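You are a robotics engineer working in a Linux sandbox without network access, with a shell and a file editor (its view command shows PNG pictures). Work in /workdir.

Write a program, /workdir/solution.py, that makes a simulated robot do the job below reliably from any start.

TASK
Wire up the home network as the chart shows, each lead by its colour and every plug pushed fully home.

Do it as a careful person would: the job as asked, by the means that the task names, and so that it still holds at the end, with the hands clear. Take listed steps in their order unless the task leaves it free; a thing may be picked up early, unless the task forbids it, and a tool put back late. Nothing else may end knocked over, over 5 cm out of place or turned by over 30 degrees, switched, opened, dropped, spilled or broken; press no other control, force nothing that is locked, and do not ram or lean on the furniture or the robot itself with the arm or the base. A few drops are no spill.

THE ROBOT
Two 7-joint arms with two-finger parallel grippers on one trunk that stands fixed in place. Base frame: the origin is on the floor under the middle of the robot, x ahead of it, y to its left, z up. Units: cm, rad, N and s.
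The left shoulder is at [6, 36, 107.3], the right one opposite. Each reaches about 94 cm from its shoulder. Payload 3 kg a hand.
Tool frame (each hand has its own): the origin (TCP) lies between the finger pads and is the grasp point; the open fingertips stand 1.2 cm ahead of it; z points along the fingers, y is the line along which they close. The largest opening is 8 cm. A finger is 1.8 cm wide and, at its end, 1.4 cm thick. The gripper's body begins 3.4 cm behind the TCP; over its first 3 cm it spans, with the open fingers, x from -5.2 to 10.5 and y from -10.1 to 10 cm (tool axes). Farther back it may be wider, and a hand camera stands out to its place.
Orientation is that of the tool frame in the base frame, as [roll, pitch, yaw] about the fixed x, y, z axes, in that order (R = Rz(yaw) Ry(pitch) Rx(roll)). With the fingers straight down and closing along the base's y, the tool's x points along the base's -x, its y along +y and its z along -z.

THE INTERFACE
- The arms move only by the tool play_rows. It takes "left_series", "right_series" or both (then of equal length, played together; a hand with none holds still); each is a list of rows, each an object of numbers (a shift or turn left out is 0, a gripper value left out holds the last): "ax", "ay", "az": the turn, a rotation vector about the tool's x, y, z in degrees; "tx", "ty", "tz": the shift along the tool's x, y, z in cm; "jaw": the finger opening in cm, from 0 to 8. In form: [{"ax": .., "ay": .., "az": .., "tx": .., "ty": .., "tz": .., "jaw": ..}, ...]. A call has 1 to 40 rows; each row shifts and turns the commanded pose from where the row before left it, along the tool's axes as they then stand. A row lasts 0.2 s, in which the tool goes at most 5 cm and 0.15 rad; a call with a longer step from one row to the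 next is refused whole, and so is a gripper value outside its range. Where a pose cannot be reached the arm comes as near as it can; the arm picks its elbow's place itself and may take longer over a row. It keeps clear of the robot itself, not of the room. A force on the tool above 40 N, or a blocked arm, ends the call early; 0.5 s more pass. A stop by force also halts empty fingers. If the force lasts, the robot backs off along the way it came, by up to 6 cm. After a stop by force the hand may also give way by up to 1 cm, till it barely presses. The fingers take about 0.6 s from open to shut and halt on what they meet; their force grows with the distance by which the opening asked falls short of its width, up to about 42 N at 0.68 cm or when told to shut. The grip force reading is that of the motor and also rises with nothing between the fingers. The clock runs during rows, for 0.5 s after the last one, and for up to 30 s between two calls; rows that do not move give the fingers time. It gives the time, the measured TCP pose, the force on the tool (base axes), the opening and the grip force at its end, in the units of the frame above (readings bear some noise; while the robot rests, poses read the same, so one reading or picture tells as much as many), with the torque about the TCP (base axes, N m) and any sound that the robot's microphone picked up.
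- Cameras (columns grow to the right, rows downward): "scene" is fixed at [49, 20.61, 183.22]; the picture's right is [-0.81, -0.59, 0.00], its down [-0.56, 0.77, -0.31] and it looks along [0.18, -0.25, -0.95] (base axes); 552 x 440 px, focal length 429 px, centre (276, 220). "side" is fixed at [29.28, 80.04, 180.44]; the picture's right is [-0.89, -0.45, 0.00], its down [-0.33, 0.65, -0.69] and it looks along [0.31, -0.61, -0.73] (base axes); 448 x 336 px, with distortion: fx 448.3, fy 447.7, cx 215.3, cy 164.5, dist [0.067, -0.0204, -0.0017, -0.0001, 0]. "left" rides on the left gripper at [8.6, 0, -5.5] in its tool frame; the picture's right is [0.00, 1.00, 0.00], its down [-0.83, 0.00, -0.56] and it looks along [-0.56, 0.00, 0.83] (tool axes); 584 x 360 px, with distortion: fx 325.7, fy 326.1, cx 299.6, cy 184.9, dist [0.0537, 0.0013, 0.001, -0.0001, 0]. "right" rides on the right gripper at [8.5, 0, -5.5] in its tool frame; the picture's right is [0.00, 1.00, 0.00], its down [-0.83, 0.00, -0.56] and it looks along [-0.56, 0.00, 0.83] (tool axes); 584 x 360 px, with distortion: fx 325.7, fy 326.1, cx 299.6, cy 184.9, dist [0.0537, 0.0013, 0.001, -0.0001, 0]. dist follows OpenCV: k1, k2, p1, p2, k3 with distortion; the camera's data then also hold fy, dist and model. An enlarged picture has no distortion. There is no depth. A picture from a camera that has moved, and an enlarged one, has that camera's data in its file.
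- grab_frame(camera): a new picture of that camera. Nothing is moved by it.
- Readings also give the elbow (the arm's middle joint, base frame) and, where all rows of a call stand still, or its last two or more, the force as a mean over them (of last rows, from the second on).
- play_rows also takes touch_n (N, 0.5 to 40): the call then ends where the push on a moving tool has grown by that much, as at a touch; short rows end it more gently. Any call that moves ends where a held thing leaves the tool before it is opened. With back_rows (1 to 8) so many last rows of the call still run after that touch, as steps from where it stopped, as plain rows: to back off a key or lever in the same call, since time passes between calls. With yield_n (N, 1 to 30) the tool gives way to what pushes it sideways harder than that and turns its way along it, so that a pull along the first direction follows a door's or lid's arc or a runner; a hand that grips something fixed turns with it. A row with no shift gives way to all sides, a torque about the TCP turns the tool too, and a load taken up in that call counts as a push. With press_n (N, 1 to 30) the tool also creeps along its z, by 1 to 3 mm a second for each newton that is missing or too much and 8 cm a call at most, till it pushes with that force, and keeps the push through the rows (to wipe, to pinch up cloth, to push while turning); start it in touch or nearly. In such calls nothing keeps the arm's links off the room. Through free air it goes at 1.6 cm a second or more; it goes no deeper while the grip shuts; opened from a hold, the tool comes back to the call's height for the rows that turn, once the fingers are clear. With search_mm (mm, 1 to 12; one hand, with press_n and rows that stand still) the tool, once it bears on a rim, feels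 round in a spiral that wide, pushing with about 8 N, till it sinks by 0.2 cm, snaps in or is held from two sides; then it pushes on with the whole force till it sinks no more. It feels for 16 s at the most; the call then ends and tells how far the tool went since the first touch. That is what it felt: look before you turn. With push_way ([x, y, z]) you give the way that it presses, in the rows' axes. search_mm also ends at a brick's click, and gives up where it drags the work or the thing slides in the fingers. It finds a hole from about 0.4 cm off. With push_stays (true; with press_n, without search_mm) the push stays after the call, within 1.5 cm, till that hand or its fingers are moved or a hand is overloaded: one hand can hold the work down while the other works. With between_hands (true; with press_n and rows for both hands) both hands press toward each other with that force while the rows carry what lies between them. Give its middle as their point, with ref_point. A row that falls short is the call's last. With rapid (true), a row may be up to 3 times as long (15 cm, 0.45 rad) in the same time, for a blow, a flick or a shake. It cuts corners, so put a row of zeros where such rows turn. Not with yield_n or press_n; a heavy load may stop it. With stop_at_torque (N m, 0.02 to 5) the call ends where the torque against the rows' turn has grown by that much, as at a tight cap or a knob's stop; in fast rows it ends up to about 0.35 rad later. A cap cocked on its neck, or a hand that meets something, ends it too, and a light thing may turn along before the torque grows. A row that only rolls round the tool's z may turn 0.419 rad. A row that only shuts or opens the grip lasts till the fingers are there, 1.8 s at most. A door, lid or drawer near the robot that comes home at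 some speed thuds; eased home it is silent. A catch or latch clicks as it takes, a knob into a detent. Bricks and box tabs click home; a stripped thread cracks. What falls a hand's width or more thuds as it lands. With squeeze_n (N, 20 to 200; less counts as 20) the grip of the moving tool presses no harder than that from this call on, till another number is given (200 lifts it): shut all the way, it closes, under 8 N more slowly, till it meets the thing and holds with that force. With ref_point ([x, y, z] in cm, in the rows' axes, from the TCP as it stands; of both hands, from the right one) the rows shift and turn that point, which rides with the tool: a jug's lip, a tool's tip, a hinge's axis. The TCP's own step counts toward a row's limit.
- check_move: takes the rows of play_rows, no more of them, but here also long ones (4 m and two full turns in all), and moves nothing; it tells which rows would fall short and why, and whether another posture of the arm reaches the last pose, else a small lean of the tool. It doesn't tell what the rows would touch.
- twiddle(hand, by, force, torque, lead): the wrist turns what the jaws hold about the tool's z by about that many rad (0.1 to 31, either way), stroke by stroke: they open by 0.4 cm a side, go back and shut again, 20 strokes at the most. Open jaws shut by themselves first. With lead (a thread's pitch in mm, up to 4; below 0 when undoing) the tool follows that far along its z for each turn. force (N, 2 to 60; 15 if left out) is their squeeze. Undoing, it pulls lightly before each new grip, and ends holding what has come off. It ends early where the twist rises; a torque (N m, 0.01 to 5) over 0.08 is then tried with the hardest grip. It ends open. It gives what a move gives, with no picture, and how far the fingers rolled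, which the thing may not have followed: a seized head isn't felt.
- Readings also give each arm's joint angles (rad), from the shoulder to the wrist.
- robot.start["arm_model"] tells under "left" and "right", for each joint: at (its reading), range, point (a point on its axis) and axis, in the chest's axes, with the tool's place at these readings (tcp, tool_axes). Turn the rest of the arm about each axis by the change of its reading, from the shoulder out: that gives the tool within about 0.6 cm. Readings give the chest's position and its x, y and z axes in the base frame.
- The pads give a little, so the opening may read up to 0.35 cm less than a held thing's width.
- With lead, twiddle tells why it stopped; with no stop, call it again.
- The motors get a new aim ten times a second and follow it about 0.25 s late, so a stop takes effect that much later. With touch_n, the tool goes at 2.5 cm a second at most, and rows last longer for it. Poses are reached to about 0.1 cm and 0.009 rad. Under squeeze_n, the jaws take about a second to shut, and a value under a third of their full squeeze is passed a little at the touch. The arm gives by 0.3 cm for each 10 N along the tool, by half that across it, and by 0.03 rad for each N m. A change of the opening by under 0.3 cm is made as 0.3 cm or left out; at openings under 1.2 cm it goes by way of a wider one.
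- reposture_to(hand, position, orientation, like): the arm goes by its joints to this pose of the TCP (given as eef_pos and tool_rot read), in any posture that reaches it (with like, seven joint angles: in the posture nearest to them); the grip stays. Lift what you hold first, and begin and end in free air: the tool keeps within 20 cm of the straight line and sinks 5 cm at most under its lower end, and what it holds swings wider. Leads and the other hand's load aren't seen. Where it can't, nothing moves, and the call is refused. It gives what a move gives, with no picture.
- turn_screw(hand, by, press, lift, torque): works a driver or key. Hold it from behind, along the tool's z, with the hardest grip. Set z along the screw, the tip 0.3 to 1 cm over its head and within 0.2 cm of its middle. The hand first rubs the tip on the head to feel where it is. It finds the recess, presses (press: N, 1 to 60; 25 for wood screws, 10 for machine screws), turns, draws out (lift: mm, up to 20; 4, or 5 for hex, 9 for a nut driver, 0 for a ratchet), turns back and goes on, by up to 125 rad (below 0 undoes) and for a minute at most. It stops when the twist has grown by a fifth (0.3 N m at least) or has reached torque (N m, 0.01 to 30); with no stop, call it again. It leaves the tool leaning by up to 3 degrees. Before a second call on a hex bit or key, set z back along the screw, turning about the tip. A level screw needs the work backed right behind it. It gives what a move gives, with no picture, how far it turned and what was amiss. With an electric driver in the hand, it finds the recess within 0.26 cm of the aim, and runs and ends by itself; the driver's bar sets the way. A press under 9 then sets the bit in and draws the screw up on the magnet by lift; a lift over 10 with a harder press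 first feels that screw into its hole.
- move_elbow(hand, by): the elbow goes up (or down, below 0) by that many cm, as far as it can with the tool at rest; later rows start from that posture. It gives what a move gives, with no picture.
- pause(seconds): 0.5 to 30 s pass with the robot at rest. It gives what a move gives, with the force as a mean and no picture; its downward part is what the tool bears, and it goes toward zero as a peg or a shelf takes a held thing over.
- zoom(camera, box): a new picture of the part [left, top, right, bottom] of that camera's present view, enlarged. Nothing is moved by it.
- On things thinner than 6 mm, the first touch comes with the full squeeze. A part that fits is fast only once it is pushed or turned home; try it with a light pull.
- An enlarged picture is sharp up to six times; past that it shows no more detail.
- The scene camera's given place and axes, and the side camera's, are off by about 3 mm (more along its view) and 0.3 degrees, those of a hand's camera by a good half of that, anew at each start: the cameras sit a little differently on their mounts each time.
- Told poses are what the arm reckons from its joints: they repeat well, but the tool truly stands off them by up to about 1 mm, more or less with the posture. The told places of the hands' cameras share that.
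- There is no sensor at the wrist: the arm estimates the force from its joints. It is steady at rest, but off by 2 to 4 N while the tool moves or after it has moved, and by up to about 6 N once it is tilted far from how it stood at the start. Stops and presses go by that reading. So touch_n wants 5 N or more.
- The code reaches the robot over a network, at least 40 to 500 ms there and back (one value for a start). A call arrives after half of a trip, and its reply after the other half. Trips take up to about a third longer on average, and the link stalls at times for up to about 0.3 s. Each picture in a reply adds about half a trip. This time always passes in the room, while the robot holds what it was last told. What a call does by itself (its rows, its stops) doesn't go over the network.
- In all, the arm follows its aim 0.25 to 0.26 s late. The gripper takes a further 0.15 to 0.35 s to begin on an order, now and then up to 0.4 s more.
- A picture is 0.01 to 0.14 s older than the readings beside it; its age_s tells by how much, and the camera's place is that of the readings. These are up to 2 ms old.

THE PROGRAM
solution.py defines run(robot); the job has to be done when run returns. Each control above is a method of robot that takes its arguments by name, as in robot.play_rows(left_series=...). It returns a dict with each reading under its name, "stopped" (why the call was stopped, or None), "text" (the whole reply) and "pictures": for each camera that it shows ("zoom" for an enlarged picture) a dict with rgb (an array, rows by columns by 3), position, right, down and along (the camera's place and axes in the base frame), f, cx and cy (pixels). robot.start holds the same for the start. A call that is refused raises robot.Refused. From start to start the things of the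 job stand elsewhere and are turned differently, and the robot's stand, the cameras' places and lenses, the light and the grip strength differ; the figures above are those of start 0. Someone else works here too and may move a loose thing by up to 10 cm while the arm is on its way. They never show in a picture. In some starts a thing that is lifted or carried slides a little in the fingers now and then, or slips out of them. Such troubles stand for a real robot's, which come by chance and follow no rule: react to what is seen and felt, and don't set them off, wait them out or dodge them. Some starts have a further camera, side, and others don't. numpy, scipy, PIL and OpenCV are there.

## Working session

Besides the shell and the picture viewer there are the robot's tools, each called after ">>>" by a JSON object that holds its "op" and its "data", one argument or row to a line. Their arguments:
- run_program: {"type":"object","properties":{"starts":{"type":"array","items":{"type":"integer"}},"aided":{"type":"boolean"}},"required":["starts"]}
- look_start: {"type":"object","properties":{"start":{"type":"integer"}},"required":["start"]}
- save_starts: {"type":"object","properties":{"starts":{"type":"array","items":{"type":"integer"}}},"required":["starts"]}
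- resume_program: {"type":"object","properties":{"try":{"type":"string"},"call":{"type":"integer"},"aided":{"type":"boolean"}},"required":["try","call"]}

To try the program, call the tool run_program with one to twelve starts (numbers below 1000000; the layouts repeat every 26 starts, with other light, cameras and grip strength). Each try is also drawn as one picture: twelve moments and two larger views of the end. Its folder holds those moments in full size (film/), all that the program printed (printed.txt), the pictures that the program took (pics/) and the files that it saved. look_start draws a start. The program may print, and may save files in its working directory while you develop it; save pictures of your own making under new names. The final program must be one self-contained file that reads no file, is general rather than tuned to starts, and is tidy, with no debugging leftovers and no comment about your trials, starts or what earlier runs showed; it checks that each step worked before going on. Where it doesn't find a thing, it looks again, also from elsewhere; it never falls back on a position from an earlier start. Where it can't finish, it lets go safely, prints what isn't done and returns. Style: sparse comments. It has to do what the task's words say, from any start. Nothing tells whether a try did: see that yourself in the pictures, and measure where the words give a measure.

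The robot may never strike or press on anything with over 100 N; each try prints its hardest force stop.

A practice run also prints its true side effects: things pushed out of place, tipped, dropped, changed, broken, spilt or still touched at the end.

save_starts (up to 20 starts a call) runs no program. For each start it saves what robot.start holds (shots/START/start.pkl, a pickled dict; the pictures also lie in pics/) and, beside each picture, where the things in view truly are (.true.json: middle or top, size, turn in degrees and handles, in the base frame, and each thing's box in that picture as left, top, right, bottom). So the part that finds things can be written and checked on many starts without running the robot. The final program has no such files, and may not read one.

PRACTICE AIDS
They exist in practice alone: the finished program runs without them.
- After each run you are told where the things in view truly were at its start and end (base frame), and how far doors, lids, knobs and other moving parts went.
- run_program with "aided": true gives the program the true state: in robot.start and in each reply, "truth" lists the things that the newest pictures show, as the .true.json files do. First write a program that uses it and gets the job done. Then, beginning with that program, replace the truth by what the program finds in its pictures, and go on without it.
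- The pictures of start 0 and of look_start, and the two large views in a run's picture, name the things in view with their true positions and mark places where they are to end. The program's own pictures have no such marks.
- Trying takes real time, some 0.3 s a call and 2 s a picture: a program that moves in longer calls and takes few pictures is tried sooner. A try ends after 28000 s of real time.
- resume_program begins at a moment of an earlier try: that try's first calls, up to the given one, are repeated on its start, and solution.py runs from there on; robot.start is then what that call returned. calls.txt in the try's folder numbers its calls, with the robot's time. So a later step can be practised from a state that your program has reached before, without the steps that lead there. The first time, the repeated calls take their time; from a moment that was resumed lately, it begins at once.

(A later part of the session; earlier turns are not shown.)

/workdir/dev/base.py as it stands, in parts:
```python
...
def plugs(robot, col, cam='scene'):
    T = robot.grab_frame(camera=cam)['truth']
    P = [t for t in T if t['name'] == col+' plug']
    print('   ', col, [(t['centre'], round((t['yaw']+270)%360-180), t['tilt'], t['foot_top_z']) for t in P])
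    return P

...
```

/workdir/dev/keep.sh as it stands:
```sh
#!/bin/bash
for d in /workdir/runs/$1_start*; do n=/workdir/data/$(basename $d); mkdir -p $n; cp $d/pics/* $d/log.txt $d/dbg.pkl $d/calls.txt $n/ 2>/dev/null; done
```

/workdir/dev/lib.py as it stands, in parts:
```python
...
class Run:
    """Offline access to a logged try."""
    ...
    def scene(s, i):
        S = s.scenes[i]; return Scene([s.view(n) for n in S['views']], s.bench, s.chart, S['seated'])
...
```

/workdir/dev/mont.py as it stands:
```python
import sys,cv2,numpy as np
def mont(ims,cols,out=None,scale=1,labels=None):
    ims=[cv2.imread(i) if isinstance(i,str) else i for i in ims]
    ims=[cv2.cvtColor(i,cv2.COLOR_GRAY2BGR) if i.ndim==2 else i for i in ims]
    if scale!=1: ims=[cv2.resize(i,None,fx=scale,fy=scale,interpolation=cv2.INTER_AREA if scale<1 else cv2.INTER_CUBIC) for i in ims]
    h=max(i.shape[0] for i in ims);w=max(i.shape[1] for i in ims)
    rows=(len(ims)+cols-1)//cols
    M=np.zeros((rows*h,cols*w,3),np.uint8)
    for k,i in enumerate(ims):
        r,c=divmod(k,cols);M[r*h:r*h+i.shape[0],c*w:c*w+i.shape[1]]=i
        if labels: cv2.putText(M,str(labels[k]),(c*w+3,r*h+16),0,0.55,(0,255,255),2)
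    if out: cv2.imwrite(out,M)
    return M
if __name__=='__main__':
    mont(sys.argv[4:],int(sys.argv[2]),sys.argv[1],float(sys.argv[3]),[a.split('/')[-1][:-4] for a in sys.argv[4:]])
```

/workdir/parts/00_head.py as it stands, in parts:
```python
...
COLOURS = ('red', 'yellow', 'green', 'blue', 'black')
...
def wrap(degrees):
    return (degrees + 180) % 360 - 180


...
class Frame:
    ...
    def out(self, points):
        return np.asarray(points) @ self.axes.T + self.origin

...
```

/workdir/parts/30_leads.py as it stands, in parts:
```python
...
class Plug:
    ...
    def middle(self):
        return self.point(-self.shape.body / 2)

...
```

>>> {"op": "run_program", "data": {
  "starts": [51,54,73,33,34,35,36,37,26,38,40],
  "aided": true
}}

```text
start 51: the program ran to its end; ended at 1308 s after 836 calls; force stops 1, the hardest at 41 N; side effects: none; picture: runs/018_start51/film.png
truly, at the start (base frame, cm): red lead middle [70.3, 11.1, 74.3]; red plug middle [73.1, 30.0, 74.6], turned -5.0 degrees; red plug middle [70.0, -8.1, 74.6], turned 175.0 degrees; black lead middle [59.7, 0.1, 74.4]; black plug middle [59.0, 19.2, 74.7], turned 14.0 degrees; black plug middle [67.4, -17.5, 74.6], turned -167.0 degrees; yellow lead middle [60.6, 9.7, 74.3]; yellow plug middle [67.4, 27.7, 74.6], turned -13.0 degrees; yellow plug middle [57.1, -9.1, 74.7], turned 160.0 degrees; blue lead middle [62.3, -39.7, 74.3]; blue plug middle [58.3, -20.7, 74.6], turned 18.0 degrees; blue plug middle [70.1, -57.5, 74.6], turned -162.0 degrees; green lead middle [68.0, -46.5, 74.3]; green plug middle [64.9, -27.5, 74.6], turned 13.0 degrees; green plug middle [73.5, -65.1, 74.6], turned -167.0 degrees
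truly, at the end (base frame, cm): red lead middle [70.3, 9.2, 77.6]; red plug middle [76.6, 22.2, 78.2], turned -86.0 degrees; red plug middle [76.6, 6.6, 78.2], turned -86.0 degrees; black lead middle [69.3, -14.6, 83.7]; black plug middle [70.4, -19.4, 75.8], turned -140.0 degrees; black plug middle [76.6, -8.6, 78.1], turned -94.0 degrees; yellow lead middle [71.2, -5.4, 78.4]; yellow plug middle [76.8, 0.3, 78.3], turned -88.0 degrees; yellow plug middle [76.8, -13.8, 78.2], turned -91.0 degrees; blue lead middle [66.7, -27.3, 76.3]; blue plug middle [76.8, -19.1, 78.2], turned -90.0 degrees; blue plug middle [76.8, -35.5, 78.2], turned -90.0 degrees; green lead middle [67.4, -35.2, 76.2]; green plug middle [76.8, -24.3, 78.2], turned -89.0 degrees; green plug middle [76.8, -49.5, 78.2], turned -90.0 degrees
Not done, because no way was found to take hold of the remaining leads. Ports still to be plugged, counted from the left: 2
 red0 red~ gre9 gre7 red2++ bla4 bla~ ? yel~!take bla~!take blu6 blu8 bla~ yel~ yel5 yel3 bla~ bla~ bla~ Q bla~!take bla~ ROOM bla~ bla~ bla~!take bla~ ROOM bla~ bla~ bla~ ROOM real 2392

start 54: the program ran to its end; ended at 895 s after 556 calls; force stops 0; side effects: none; picture: runs/018_start54/film.png
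truly, at the start (base frame, cm): red lead middle [72.6, 23.6, 74.3]; red plug middle [73.2, 42.8, 74.6], turned 2.0 degrees; red plug middle [74.7, 4.6, 74.6], turned -178.0 degrees; black lead middle [58.4, 22.5, 74.4]; black plug middle [58.6, 41.9, 74.6], turned 10.0 degrees; black plug middle [65.3, 4.3, 74.6], turned -170.0 degrees; yellow lead middle [62.6, 12.1, 74.3]; yellow plug middle [67.2, 31.0, 74.6], turned -9.0 degrees; yellow plug middle [61.4, -7.2, 74.6], turned 171.0 degrees; blue lead middle [72.9, -32.6, 74.3]; blue plug middle [71.0, -13.3, 74.6], turned 12.0 degrees; blue plug middle [78.7, -51.1, 74.6], turned -169.0 degrees; green lead middle [65.3, -27.2, 74.3]; green plug middle [65.4, -7.5, 74.6], turned 11.0 degrees; green plug middle [73.0, -45.3, 74.6], turned -169.0 degrees
truly, at the end (base frame, cm): red lead middle [66.8, 24.4, 76.1]; red plug middle [76.6, 32.3, 78.2], turned -90.0 degrees; red plug middle [76.6, 16.7, 78.1], turned -90.0 degrees; black lead middle [67.1, 14.0, 76.1]; black plug middle [76.6, 26.7, 78.2], turned -89.0 degrees; black plug middle [76.6, 1.4, 78.2], turned -91.0 degrees; yellow lead middle [66.6, 2.9, 76.2]; yellow plug middle [76.7, 10.3, 78.3], turned -90.0 degrees; yellow plug middle [76.8, -3.9, 78.2], turned -91.0 degrees; blue lead middle [66.7, -17.2, 76.2]; blue plug middle [76.8, -9.1, 78.2], turned -90.0 degrees; blue plug middle [76.8, -25.5, 78.2], turned -90.0 degrees; green lead middle [66.7, -27.0, 76.0]; green plug middle [76.8, -14.3, 78.2], turned -89.0 degrees; green plug middle [76.8, -39.5, 78.2], turned -90.0 degrees
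 ? ? red~ ? gre~ blu~ Q red0 red2 yel~ bla4+ bla1+ yel3++!plug gre9 gre7 blu~ yel5 yel3++!plug yel3+ blu6 blu8 real 1751

start 73: the program ran to its end; ended at 924 s after 517 calls; force stops 0; side effects: none; picture: runs/018_start73/film.png
truly, at the start (base frame, cm): red lead middle [70.5, 31.9, 74.3]; red plug middle [71.6, 51.1, 74.6], turned 0.0 degrees; red plug middle [71.9, 12.8, 74.6], turned -180.0 degrees; black lead middle [65.5, 17.6, 74.3]; black plug middle [62.0, 36.8, 74.6], turned -2.0 degrees; black plug middle [60.4, -1.4, 74.6], turned 178.0 degrees; yellow lead middle [61.5, 27.4, 74.3]; yellow plug middle [67.0, 46.0, 74.6], turned -11.0 degrees; yellow plug middle [59.6, 8.1, 74.6], turned 169.0 degrees; blue lead middle [75.3, -23.6, 74.3]; blue plug middle [71.1, -4.2, 74.6], turned 18.0 degrees; blue plug middle [82.9, -41.0, 74.6], turned -162.0 degrees; green lead middle [60.7, -18.2, 74.3]; green plug middle [66.5, 0.6, 74.6], turned -5.0 degrees; green plug middle [62.9, -37.8, 74.6], turned 175.0 degrees
truly, at the end (base frame, cm): red lead middle [66.9, 34.1, 76.5]; red plug middle [76.6, 42.3, 78.2], turned -90.0 degrees; red plug middle [76.6, 26.7, 78.3], turned -90.0 degrees; black lead middle [74.0, 25.1, 78.7]; black plug middle [76.6, 36.8, 78.2], turned -91.0 degrees; black plug middle [76.6, 11.3, 78.2], turned -89.0 degrees; yellow lead middle [66.6, 13.4, 76.1]; yellow plug middle [76.8, 20.3, 78.2], turned -89.0 degrees; yellow plug middle [76.8, 6.1, 78.2], turned -91.0 degrees; blue lead middle [67.1, -7.9, 76.4]; blue plug middle [76.8, 0.9, 78.2], turned -90.0 degrees; blue plug middle [76.8, -15.5, 78.2], turned -91.0 degrees; green lead middle [66.6, -16.8, 76.1]; green plug middle [76.8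, -4.3, 78.2], turned -89.0 degrees; green plug middle [76.7, -29.4, 78.2], turned -91.0 degrees
 blu~ red0 bla4 blu~ ? yel5 red~ gre7 gre9 red~ blu8 blu~ blu6 yel3 bla~ bla~ Q bla1 red2 real 1692

start 33: the program ran to its end; ended at 654 s after 406 calls; force stops 0; side effects: none; picture: runs/018_start33/film.png
truly, at the start (base frame, cm): red lead middle [72.9, 18.5, 74.3]; red plug middle [75.6, 37.4, 74.6], turned -4.0 degrees; red plug middle [72.8, -0.7, 74.6], turned 176.0 degrees; black lead middle [56.1, 27.6, 74.3]; black plug middle [63.9, 45.4, 74.6], turned -13.0 degrees; black plug middle [55.2, 8.2, 74.6], turned 167.0 degrees; yellow lead middle [71.1, 30.7, 74.3]; yellow plug middle [77.8, 48.8, 74.6], turned -15.0 degrees; yellow plug middle [67.8, 11.6, 74.6], turned 165.0 degrees; blue lead middle [66.6, -23.1, 74.4]; blue plug middle [68.1, -4.3, 74.6], turned -5.0 degrees; blue plug middle [71.8, -41.2, 74.6], turned -170.0 degrees; green lead middle [67.3, -31.1, 74.3]; green plug middle [72.6, -12.2, 74.6], turned -3.0 degrees; green plug middle [70.1, -50.6, 74.6], turned 178.0 degrees
truly, at the end (base frame, cm): red lead middle [67.3, 27.9, 76.2]; red plug middle [76.6, 37.3, 78.2], turned -89.0 degrees; red plug middle [76.6, 21.7, 78.2], turned -90.0 degrees; black lead middle [67.0, 18.8, 76.5]; black plug middle [76.6, 31.7, 78.2], turned -90.0 degrees; black plug middle [76.6, 6.4, 78.2], turned -91.0 degrees; yellow lead middle [68.4, 12.2, 76.8]; yellow plug middle [76.8, 15.3, 78.2], turned -90.0 degrees; yellow plug middle [76.8, 1.1, 78.2], turned -90.0 degrees; blue lead middle [66.8, -12.3, 76.1]; blue plug middle [76.8, -4.1, 78.2], turned -90.0 degrees; blue plug middle [76.8, -20.4, 78.2],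 turned -90.0 degrees; green lead middle [66.7, -21.9, 76.2]; green plug middle [76.8, -9.3, 78.3], turned -90.0 degrees; green plug middle [76.8, -34.4, 78.2], turned -90.0 degrees
 yel3 red~ gre~ blu6 blu8 red0+ red~ red2 yel5 gre9 Q gre~ gre7 bla4 bla1 real 1193

start 34: the program ran to its end; ended at 591 s after 355 calls; force stops 0; side effects: none; picture: runs/018_start34/film.png
truly, at the start (base frame, cm): red lead middle [71.2, 20.8, 74.3]; red plug middle [72.8, 39.9, 74.6], turned -1.0 degrees; red plug middle [72.2, 1.6, 74.6], turned 179.0 degrees; black lead middle [59.5, 20.1, 74.3]; black plug middle [64.0, 39.1, 74.6], turned -3.0 degrees; black plug middle [62.1, 0.9, 74.6], turned 177.0 degrees; yellow lead middle [66.0, 23.0, 74.3]; yellow plug middle [68.6, 42.2, 74.6], turned -2.0 degrees; yellow plug middle [67.0, 3.7, 74.6], turned 178.0 degrees; blue lead middle [72.4, -34.4, 74.3]; blue plug middle [74.4, -15.0, 74.6], turned 0.0 degrees; blue plug middle [74.5, -53.6, 74.6], turned -180.0 degrees; green lead middle [54.2, -27.3, 74.3]; green plug middle [58.0, -7.9, 74.6], turned 1.0 degrees; green plug middle [58.4, -46.5, 74.6], turned -179.0 degrees
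truly, at the end (base frame, cm): red lead middle [66.8, 24.5, 76.1]; red plug middle [76.6, 32.3, 78.2], turned -90.0 degrees; red plug middle [76.6, 16.7, 78.2], turned -89.0 degrees; black lead middle [67.0, 14.1, 76.6]; black plug middle [76.6, 26.7, 78.2], turned -90.0 degrees; black plug middle [76.6, 1.3, 78.3], turned -90.0 degrees; yellow lead middle [66.6, 3.3, 76.1]; yellow plug middle [76.8, 10.3, 78.2], turned -90.0 degrees; yellow plug middle [76.8, -3.9, 78.2], turned -90.0 degrees; blue lead middle [66.8, -17.2, 76.1]; blue plug middle [76.8, -9.1, 78.2], turned -90.0 degrees; blue plug middle [76.8, -25.4, 78.2], turned -91.0 degrees; green lead middle [66.7, -26.9, 76.2]; green plug middle [76.8, -14.3, 78.2], turned -90.0 degrees; green plug middle [76.8, -39.4, 78.2], turned -90.0 degrees
 blu8 blu6 red0 red~ yel5 yel3 red2+ bla1 bla~ bla4 gre9 gre7 real 1082

start 35: the program ran to its end; ended at 761 s after 404 calls; force stops 0; side effects: none; picture: runs/018_start35/film.png
truly, at the start (base frame, cm): red lead middle [73.4, 21.5, 74.3]; red plug middle [76.7, 40.4, 74.6], turned -6.0 degrees; red plug middle [72.6, 2.4, 74.6], turned 174.0 degrees; black lead middle [66.5, 28.9, 74.7]; black plug middle [70.5, 47.9, 74.6], turned -2.0 degrees; black plug middle [69.2, 9.7, 74.6], turned 178.0 degrees; yellow lead middle [65.8, 21.2, 74.3]; yellow plug middle [68.3, 40.4, 74.6], turned -2.0 degrees; yellow plug middle [67.0, 1.9, 74.6], turned 178.0 degrees; blue lead middle [70.7, -30.9, 74.3]; blue plug middle [73.3, -11.6, 74.6], turned -2.0 degrees; blue plug middle [72.0, -50.2, 74.6], turned 178.0 degrees; green lead middle [54.2, -16.6, 74.3]; green plug middle [56.4, 3.0, 74.6], turned 5.0 degrees; green plug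 middle [60.0, -35.5, 74.6], turned -175.0 degrees
truly, at the end (base frame, cm): red lead middle [69.2, 20.3, 76.8]; red plug middle [76.6, 32.3, 78.2], turned -88.0 degrees; red plug middle [76.6, 16.7, 78.2], turned -89.0 degrees; black lead middle [67.1, 14.0, 76.4]; black plug middle [76.6, 26.7, 78.2], turned -89.0 degrees; black plug middle [76.6, 1.3, 78.3], turned -90.0 degrees; yellow lead middle [67.0, 4.3, 76.0]; yellow plug middle [76.8, 10.3, 78.3], turned -90.0 degrees; yellow plug middle [76.8, -3.9, 78.2], turned -91.0 degrees; blue lead middle [66.7, -17.3, 76.1]; blue plug middle [76.8, -9.1, 78.2], turned -90.0 degrees; blue plug middle [76.8, -25.4, 78.2], turned -91.0 degrees; green lead middle [66.7, -26.9, 76.2]; green plug middle [76.8, -14.3, 78.3], turned -90.0 degrees; green plug middle [76.8, -39.4, 78.2], turned -91.0 degrees
 red0 red~ blu~ red2 bla1 bla~ yel5 yel3 bla~ bla4 blu6 blu8 gre9 gre7+ real 1317

start 36: the program ran to its end; ended at 728 s after 463 calls; force stops 0; side effects: none; picture: runs/018_start36/film.png
truly, at the start (base frame, cm): red lead middle [71.9, 16.8, 74.3]; red plug middle [73.7, 35.8, 74.6], turned -1.0 degrees; red plug middle [72.7, -2.4, 74.6], turned 179.0 degrees; black lead middle [58.9, 17.2, 74.3]; black plug middle [62.6, 36.3, 74.6], turned 0.0 degrees; black plug middle [62.4, -1.9, 74.6], turned 180.0 degrees; yellow lead middle [67.1, 17.3, 74.3]; yellow plug middle [68.6, 36.6, 74.6], turned 1.0 degrees; yellow plug middle [69.1, -2.0, 74.6], turned -179.0 degrees; blue lead middle [62.3, -28.8, 74.3]; blue plug middle [69.9, -10.9, 74.6], turned -17.0 degrees; blue plug middle [58.5, -47.8, 74.6], turned 163.0 degrees; green lead middle [70.4, -33.7, 74.3]; green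 plug middle [74.0, -14.3, 74.6], turned 1.0 degrees; green plug middle [74.8, -52.9, 74.6], turned -179.0 degrees
truly, at the end (base frame, cm): red lead middle [68.2, 21.2, 76.8]; red plug middle [76.6, 32.3, 78.2], turned -90.0 degrees; red plug middle [76.6, 16.7, 78.2], turned -90.0 degrees; black lead middle [67.0, 14.1, 76.5]; black plug middle [76.6, 26.7, 78.2], turned -90.0 degrees; black plug middle [76.6, 1.3, 78.2], turned -91.0 degrees; yellow lead middle [67.3, 5.6, 76.1]; yellow plug middle [76.8, 10.3, 78.2], turned -90.0 degrees; yellow plug middle [76.8, -3.9, 78.2], turned -91.0 degrees; blue lead middle [66.7, -17.2, 76.4]; blue plug middle [76.8, -9.1, 78.3], turned -91.0 degrees; blue plug middle [76.8, -25.5, 78.2], turned -91.0 degrees; green lead middle [66.7, -26.9, 76.1]; green plug middle [76.8, -14.3, 78.2], turned -90.0 degrees; green plug middle [76.8, -39.5, 78.2], turned -91.0 degrees
 gre9 gre~ red~ red~ yel~ gre7 yel5 bla4+!plug blu8 blu6 red2 yel3 red~ red0 bla4 bla1 real 1426

start 37: the program ran to its end; ended at 897 s after 465 calls; force stops 0; side effects: none; picture: runs/018_start37/film.png
truly, at the start (base frame, cm): red lead middle [70.0, 11.5, 74.3]; red plug middle [74.7, 30.1, 74.6], turned -10.0 degrees; red plug middle [67.9, -7.6, 74.6], turned 170.0 degrees; black lead middle [50.8, 4.9, 74.1]; black plug middle [53.9, 24.1, 74.6], turned 1.0 degrees; black plug middle [54.7, -14.2, 74.6], turned -179.0 degrees; yellow lead middle [70.9, 22.4, 74.4]; yellow plug middle [78.7, 40.1, 74.6], turned -18.0 degrees; yellow plug middle [66.7, 3.4, 74.6], turned 162.0 degrees; blue lead middle [75.0, -38.2, 74.3]; blue plug middle [71.8, -18.8, 74.6], turned 16.0 degrees; blue plug middle [82.1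, -55.9, 74.6], turned -164.0 degrees; green lead middle [56.1, -22.1, 74.3]; green plug middle [57.9, -2.2, 74.6], turned 5.0 degrees; green plug middle [61.5, -40.7, 74.6], turned -175.0 degrees
truly, at the end (base frame, cm): red lead middle [66.9, 18.8, 76.2]; red plug middle [76.6, 27.3, 78.2], turned -90.0 degrees; red plug middle [76.5, 11.7, 78.3], turned -89.0 degrees; black lead middle [66.9, 8.9, 76.7]; black plug middle [76.6, 21.6, 78.2], turned -87.0 degrees; black plug middle [76.5, -3.7, 78.3], turned -90.0 degrees; yellow lead middle [69.0, 2.7, 77.4]; yellow plug middle [76.8, 5.4, 78.2], turned -92.0 degrees; yellow plug middle [76.8, -8.8, 78.2], turned -91.0 degrees; blue lead middle [67.2, -23.2, 76.1]; blue plug middle [76.8, -14.1, 78.2], turned -90.0 degrees; blue plug middle [76.8, -30.5, 78.2], turned -90.0 degrees; green lead middle [66.7, -32.4, 76.2]; green plug middle [76.8, -19.3, 78.2], turned -90.0 degrees; green plug middle [76.8, -44.5, 78.2], turned -90.0 degrees
 yel3+ blu~ Q red~ blu6 blu~ blu8!plug yel5 blu~ blu8 red0 red2+ gre9!plug gre9 gre7 bla1+ bla4+ real 1442

start 26: the program ran to its end; ended at 745 s after 470 calls; force stops 0; side effects: none; picture: runs/018_start26/film.png
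truly, at the start (base frame, cm): red lead middle [72.6, 11.4, 74.3]; red plug middle [73.9, 30.5, 74.6], turned 0.0 degrees; red plug middle [73.9, -7.8, 74.6], turned 180.0 degrees; black lead middle [55.5, 14.7, 74.4]; black plug middle [58.9, 32.4, 74.6], turned 1.0 degrees; black plug middle [63.6, -1.3, 74.7], turned -154.0 degrees; yellow lead middle [61.3, 3.2, 74.3]; yellow plug middle [67.5, 21.2, 74.6], turned -11.0 degrees; yellow plug middle [60.8, -15.8, 74.6], turned -178.0 degrees; blue lead middle [67.7, -34.6, 74.3]; blue plug middle [68.6, -15.2, 74.6], turned 3.0 degrees; blue plug middle [70.9, -53.8, 74.6], turned -177.0 degrees; green lead middle [53.6, -35.0, 74.2]; green plug middle [56.9, -15.6, 74.6], turned 2.0 degrees; green plug middle [58.3, -54.1, 74.6], turned -178.0 degrees
truly, at the end (base frame, cm): red lead middle [69.5, 10.1, 76.9]; red plug middle [76.6, 22.2, 78.2], turned -88.0 degrees; red plug middle [76.6, 6.7, 78.2], turned -89.0 degrees; black lead middle [67.1, 4.1, 76.2]; black plug middle [76.6, 16.7, 78.2], turned -90.0 degrees; black plug middle [76.6, -8.7, 78.2], turned -90.0 degrees; yellow lead middle [66.9, -5.8, 76.0]; yellow plug middle [76.8, 0.3, 78.2], turned -91.0 degrees; yellow plug middle [76.8, -13.9, 78.2], turned -91.0 degrees; blue lead middle [66.8, -26.9, 76.1]; blue plug middle [76.8, -19.1, 78.2], turned -90.0 degrees; blue plug middle [76.8, -35.5, 78.2], turned -90.0 degrees; green lead middle [66.7, -36.9, 76.1]; green plug middle [76.8, -24.3, 78.2], turned -90.0 degrees; green plug middle [76.8, -49.5, 78.2], turned -90.0 degrees
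 red0 red~ blu~ red2+ yel5 yel3 blu6 blu~ blu~ blu8 bla1 bla4!take ? ? ? bla4 gre9 gre7 real 1260

start 38: the program ran to its end; ended at 951 s after 638 calls; force stops 0; side effects: none; picture: runs/018_start38/film.png
truly, at the start (base frame, cm): red lead middle [74.5, 25.0, 74.3]; red plug middle [77.0, 43.9, 74.6], turned -4.0 degrees; red plug middle [74.6, 5.8, 74.6], turned 176.0 degrees; black lead middle [71.8, 22.1, 74.4]; black plug middle [70.4, 41.2, 74.6], turned -8.0 degrees; black plug middle [64.9, 3.3, 74.6], turned 172.0 degrees; yellow lead middle [62.1, 15.8, 74.3]; yellow plug middle [68.9, 33.9, 74.6], turned -15.0 degrees; yellow plug middle [58.9, -3.3, 74.6], turned 165.0 degrees; blue lead middle [64.8, -29.6, 74.4]; blue plug middle [57.5, -11.5, 74.6], turned 34.0 degrees; blue plug middle [73.8, -46.9, 74.6], turned -161.0 degrees; green lead middle [59.7, -27.3, 74.3]; green plug middle [67.5, -9.5, 74.6], turned -8.0 degrees; green plug middle [60.2, -46.7, 74.6], turned 171.0 degrees
truly, at the end (base frame, cm): red lead middle [67.1, 26.1, 76.7]; red plug middle [76.6, 32.3, 78.2], turned -143.0 degrees; red plug middle [76.6, 16.8, 78.3], turned 156.0 degrees; black lead middle [67.5, 12.9, 76.1]; black plug middle [76.6, 26.7, 78.2], turned -90.0 degrees; black plug middle [76.6, 1.3, 78.2], turned -90.0 degrees; yellow lead middle [66.6, 3.5, 76.2]; yellow plug middle [76.8, 10.3, 78.2], turned -90.0 degrees; yellow plug middle [76.8, -3.8, 78.2], turned -91.0 degrees; blue lead middle [66.7, -17.3, 76.3]; blue plug middle [76.8, -9.1, 78.2], turned -90.0 degrees; blue plug middle [76.8, -25.5, 78.3], turned -90.0 degrees; green lead middle [66.6, -26.9, 76.1]; green plug middle [76.8, -14.3, 78.2],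 turned -90.0 degrees; green plug middle [76.7, -39.4, 78.2], turned -92.0 degrees
 red~ red~ blu~ bla~ bla1 bla~ bla4!take bla4 yel5 yel3 gre9 gre7 blu6 blu~ blu~ blu8 red0 red~ red~ red~ red~ red~ red2 real 1744

start 40: the program ran to its end; ended at 606 s after 411 calls; force stops 0; side effects: none; picture: runs/018_start40/film.png
truly, at the start (base frame, cm): red lead middle [60.7, 12.2, 74.3]; red plug middle [55.9, 30.7, 74.6], turned 18.0 degrees; red plug middle [68.0, -5.5, 74.6], turned -162.0 degrees; black lead middle [71.1, 26.8, 74.4]; black plug middle [74.6, 45.5, 74.6], turned 0.0 degrees; black plug middle [75.3, 8.3, 74.6], turned -179.0 degrees; yellow lead middle [72.9, 9.3, 74.3]; yellow plug middle [74.3, 28.5, 74.6], turned 4.0 degrees; yellow plug middle [75.2, -9.8, 74.6], turned -179.0 degrees; blue lead middle [63.5, -19.5, 74.3]; blue plug middle [59.7, -0.5, 74.6], turned 17.0 degrees; blue plug middle [71.2, -37.3, 74.6], turned -163.0 degrees; green lead middle [59.7, -33.8, 74.4]; green plug middle [65.1, -14.9, 74.6], turned -4.0 degrees; green plug middle [62.2, -53.4, 74.6], turned 176.0 degrees
truly, at the end (base frame, cm): red lead middle [66.9, 24.1, 76.2]; red plug middle [76.6, 32.3, 78.2], turned -90.0 degrees; red plug middle [76.6, 16.7, 78.2], turned -90.0 degrees; black lead middle [67.1, 14.2, 76.1]; black plug middle [76.6, 26.7, 78.2], turned -90.0 degrees; black plug middle [76.6, 1.3, 78.2], turned -90.0 degrees; yellow lead middle [66.6, 3.3, 76.1]; yellow plug middle [76.8, 10.3, 78.2], turned -90.0 degrees; yellow plug middle [76.8, -3.8, 78.2], turned -91.0 degrees; blue lead middle [66.8, -17.4, 76.1]; blue plug middle [76.8, -9.1, 78.2], turned -90.0 degrees; blue plug middle [76.8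, -25.4, 78.2], turned -90.0 degrees; green lead middle [66.6, -26.8, 76.1]; green plug middle [76.8, -14.3, 78.2], turned -89.0 degrees; green plug middle [76.8, -39.4, 78.2], turned -91.0 degrees
 yel~ bla1 yel~ blu~ red0 bla~ red2+ bla4 gre7 gre9 yel5 yel3 blu8 blu6 real 1316
```

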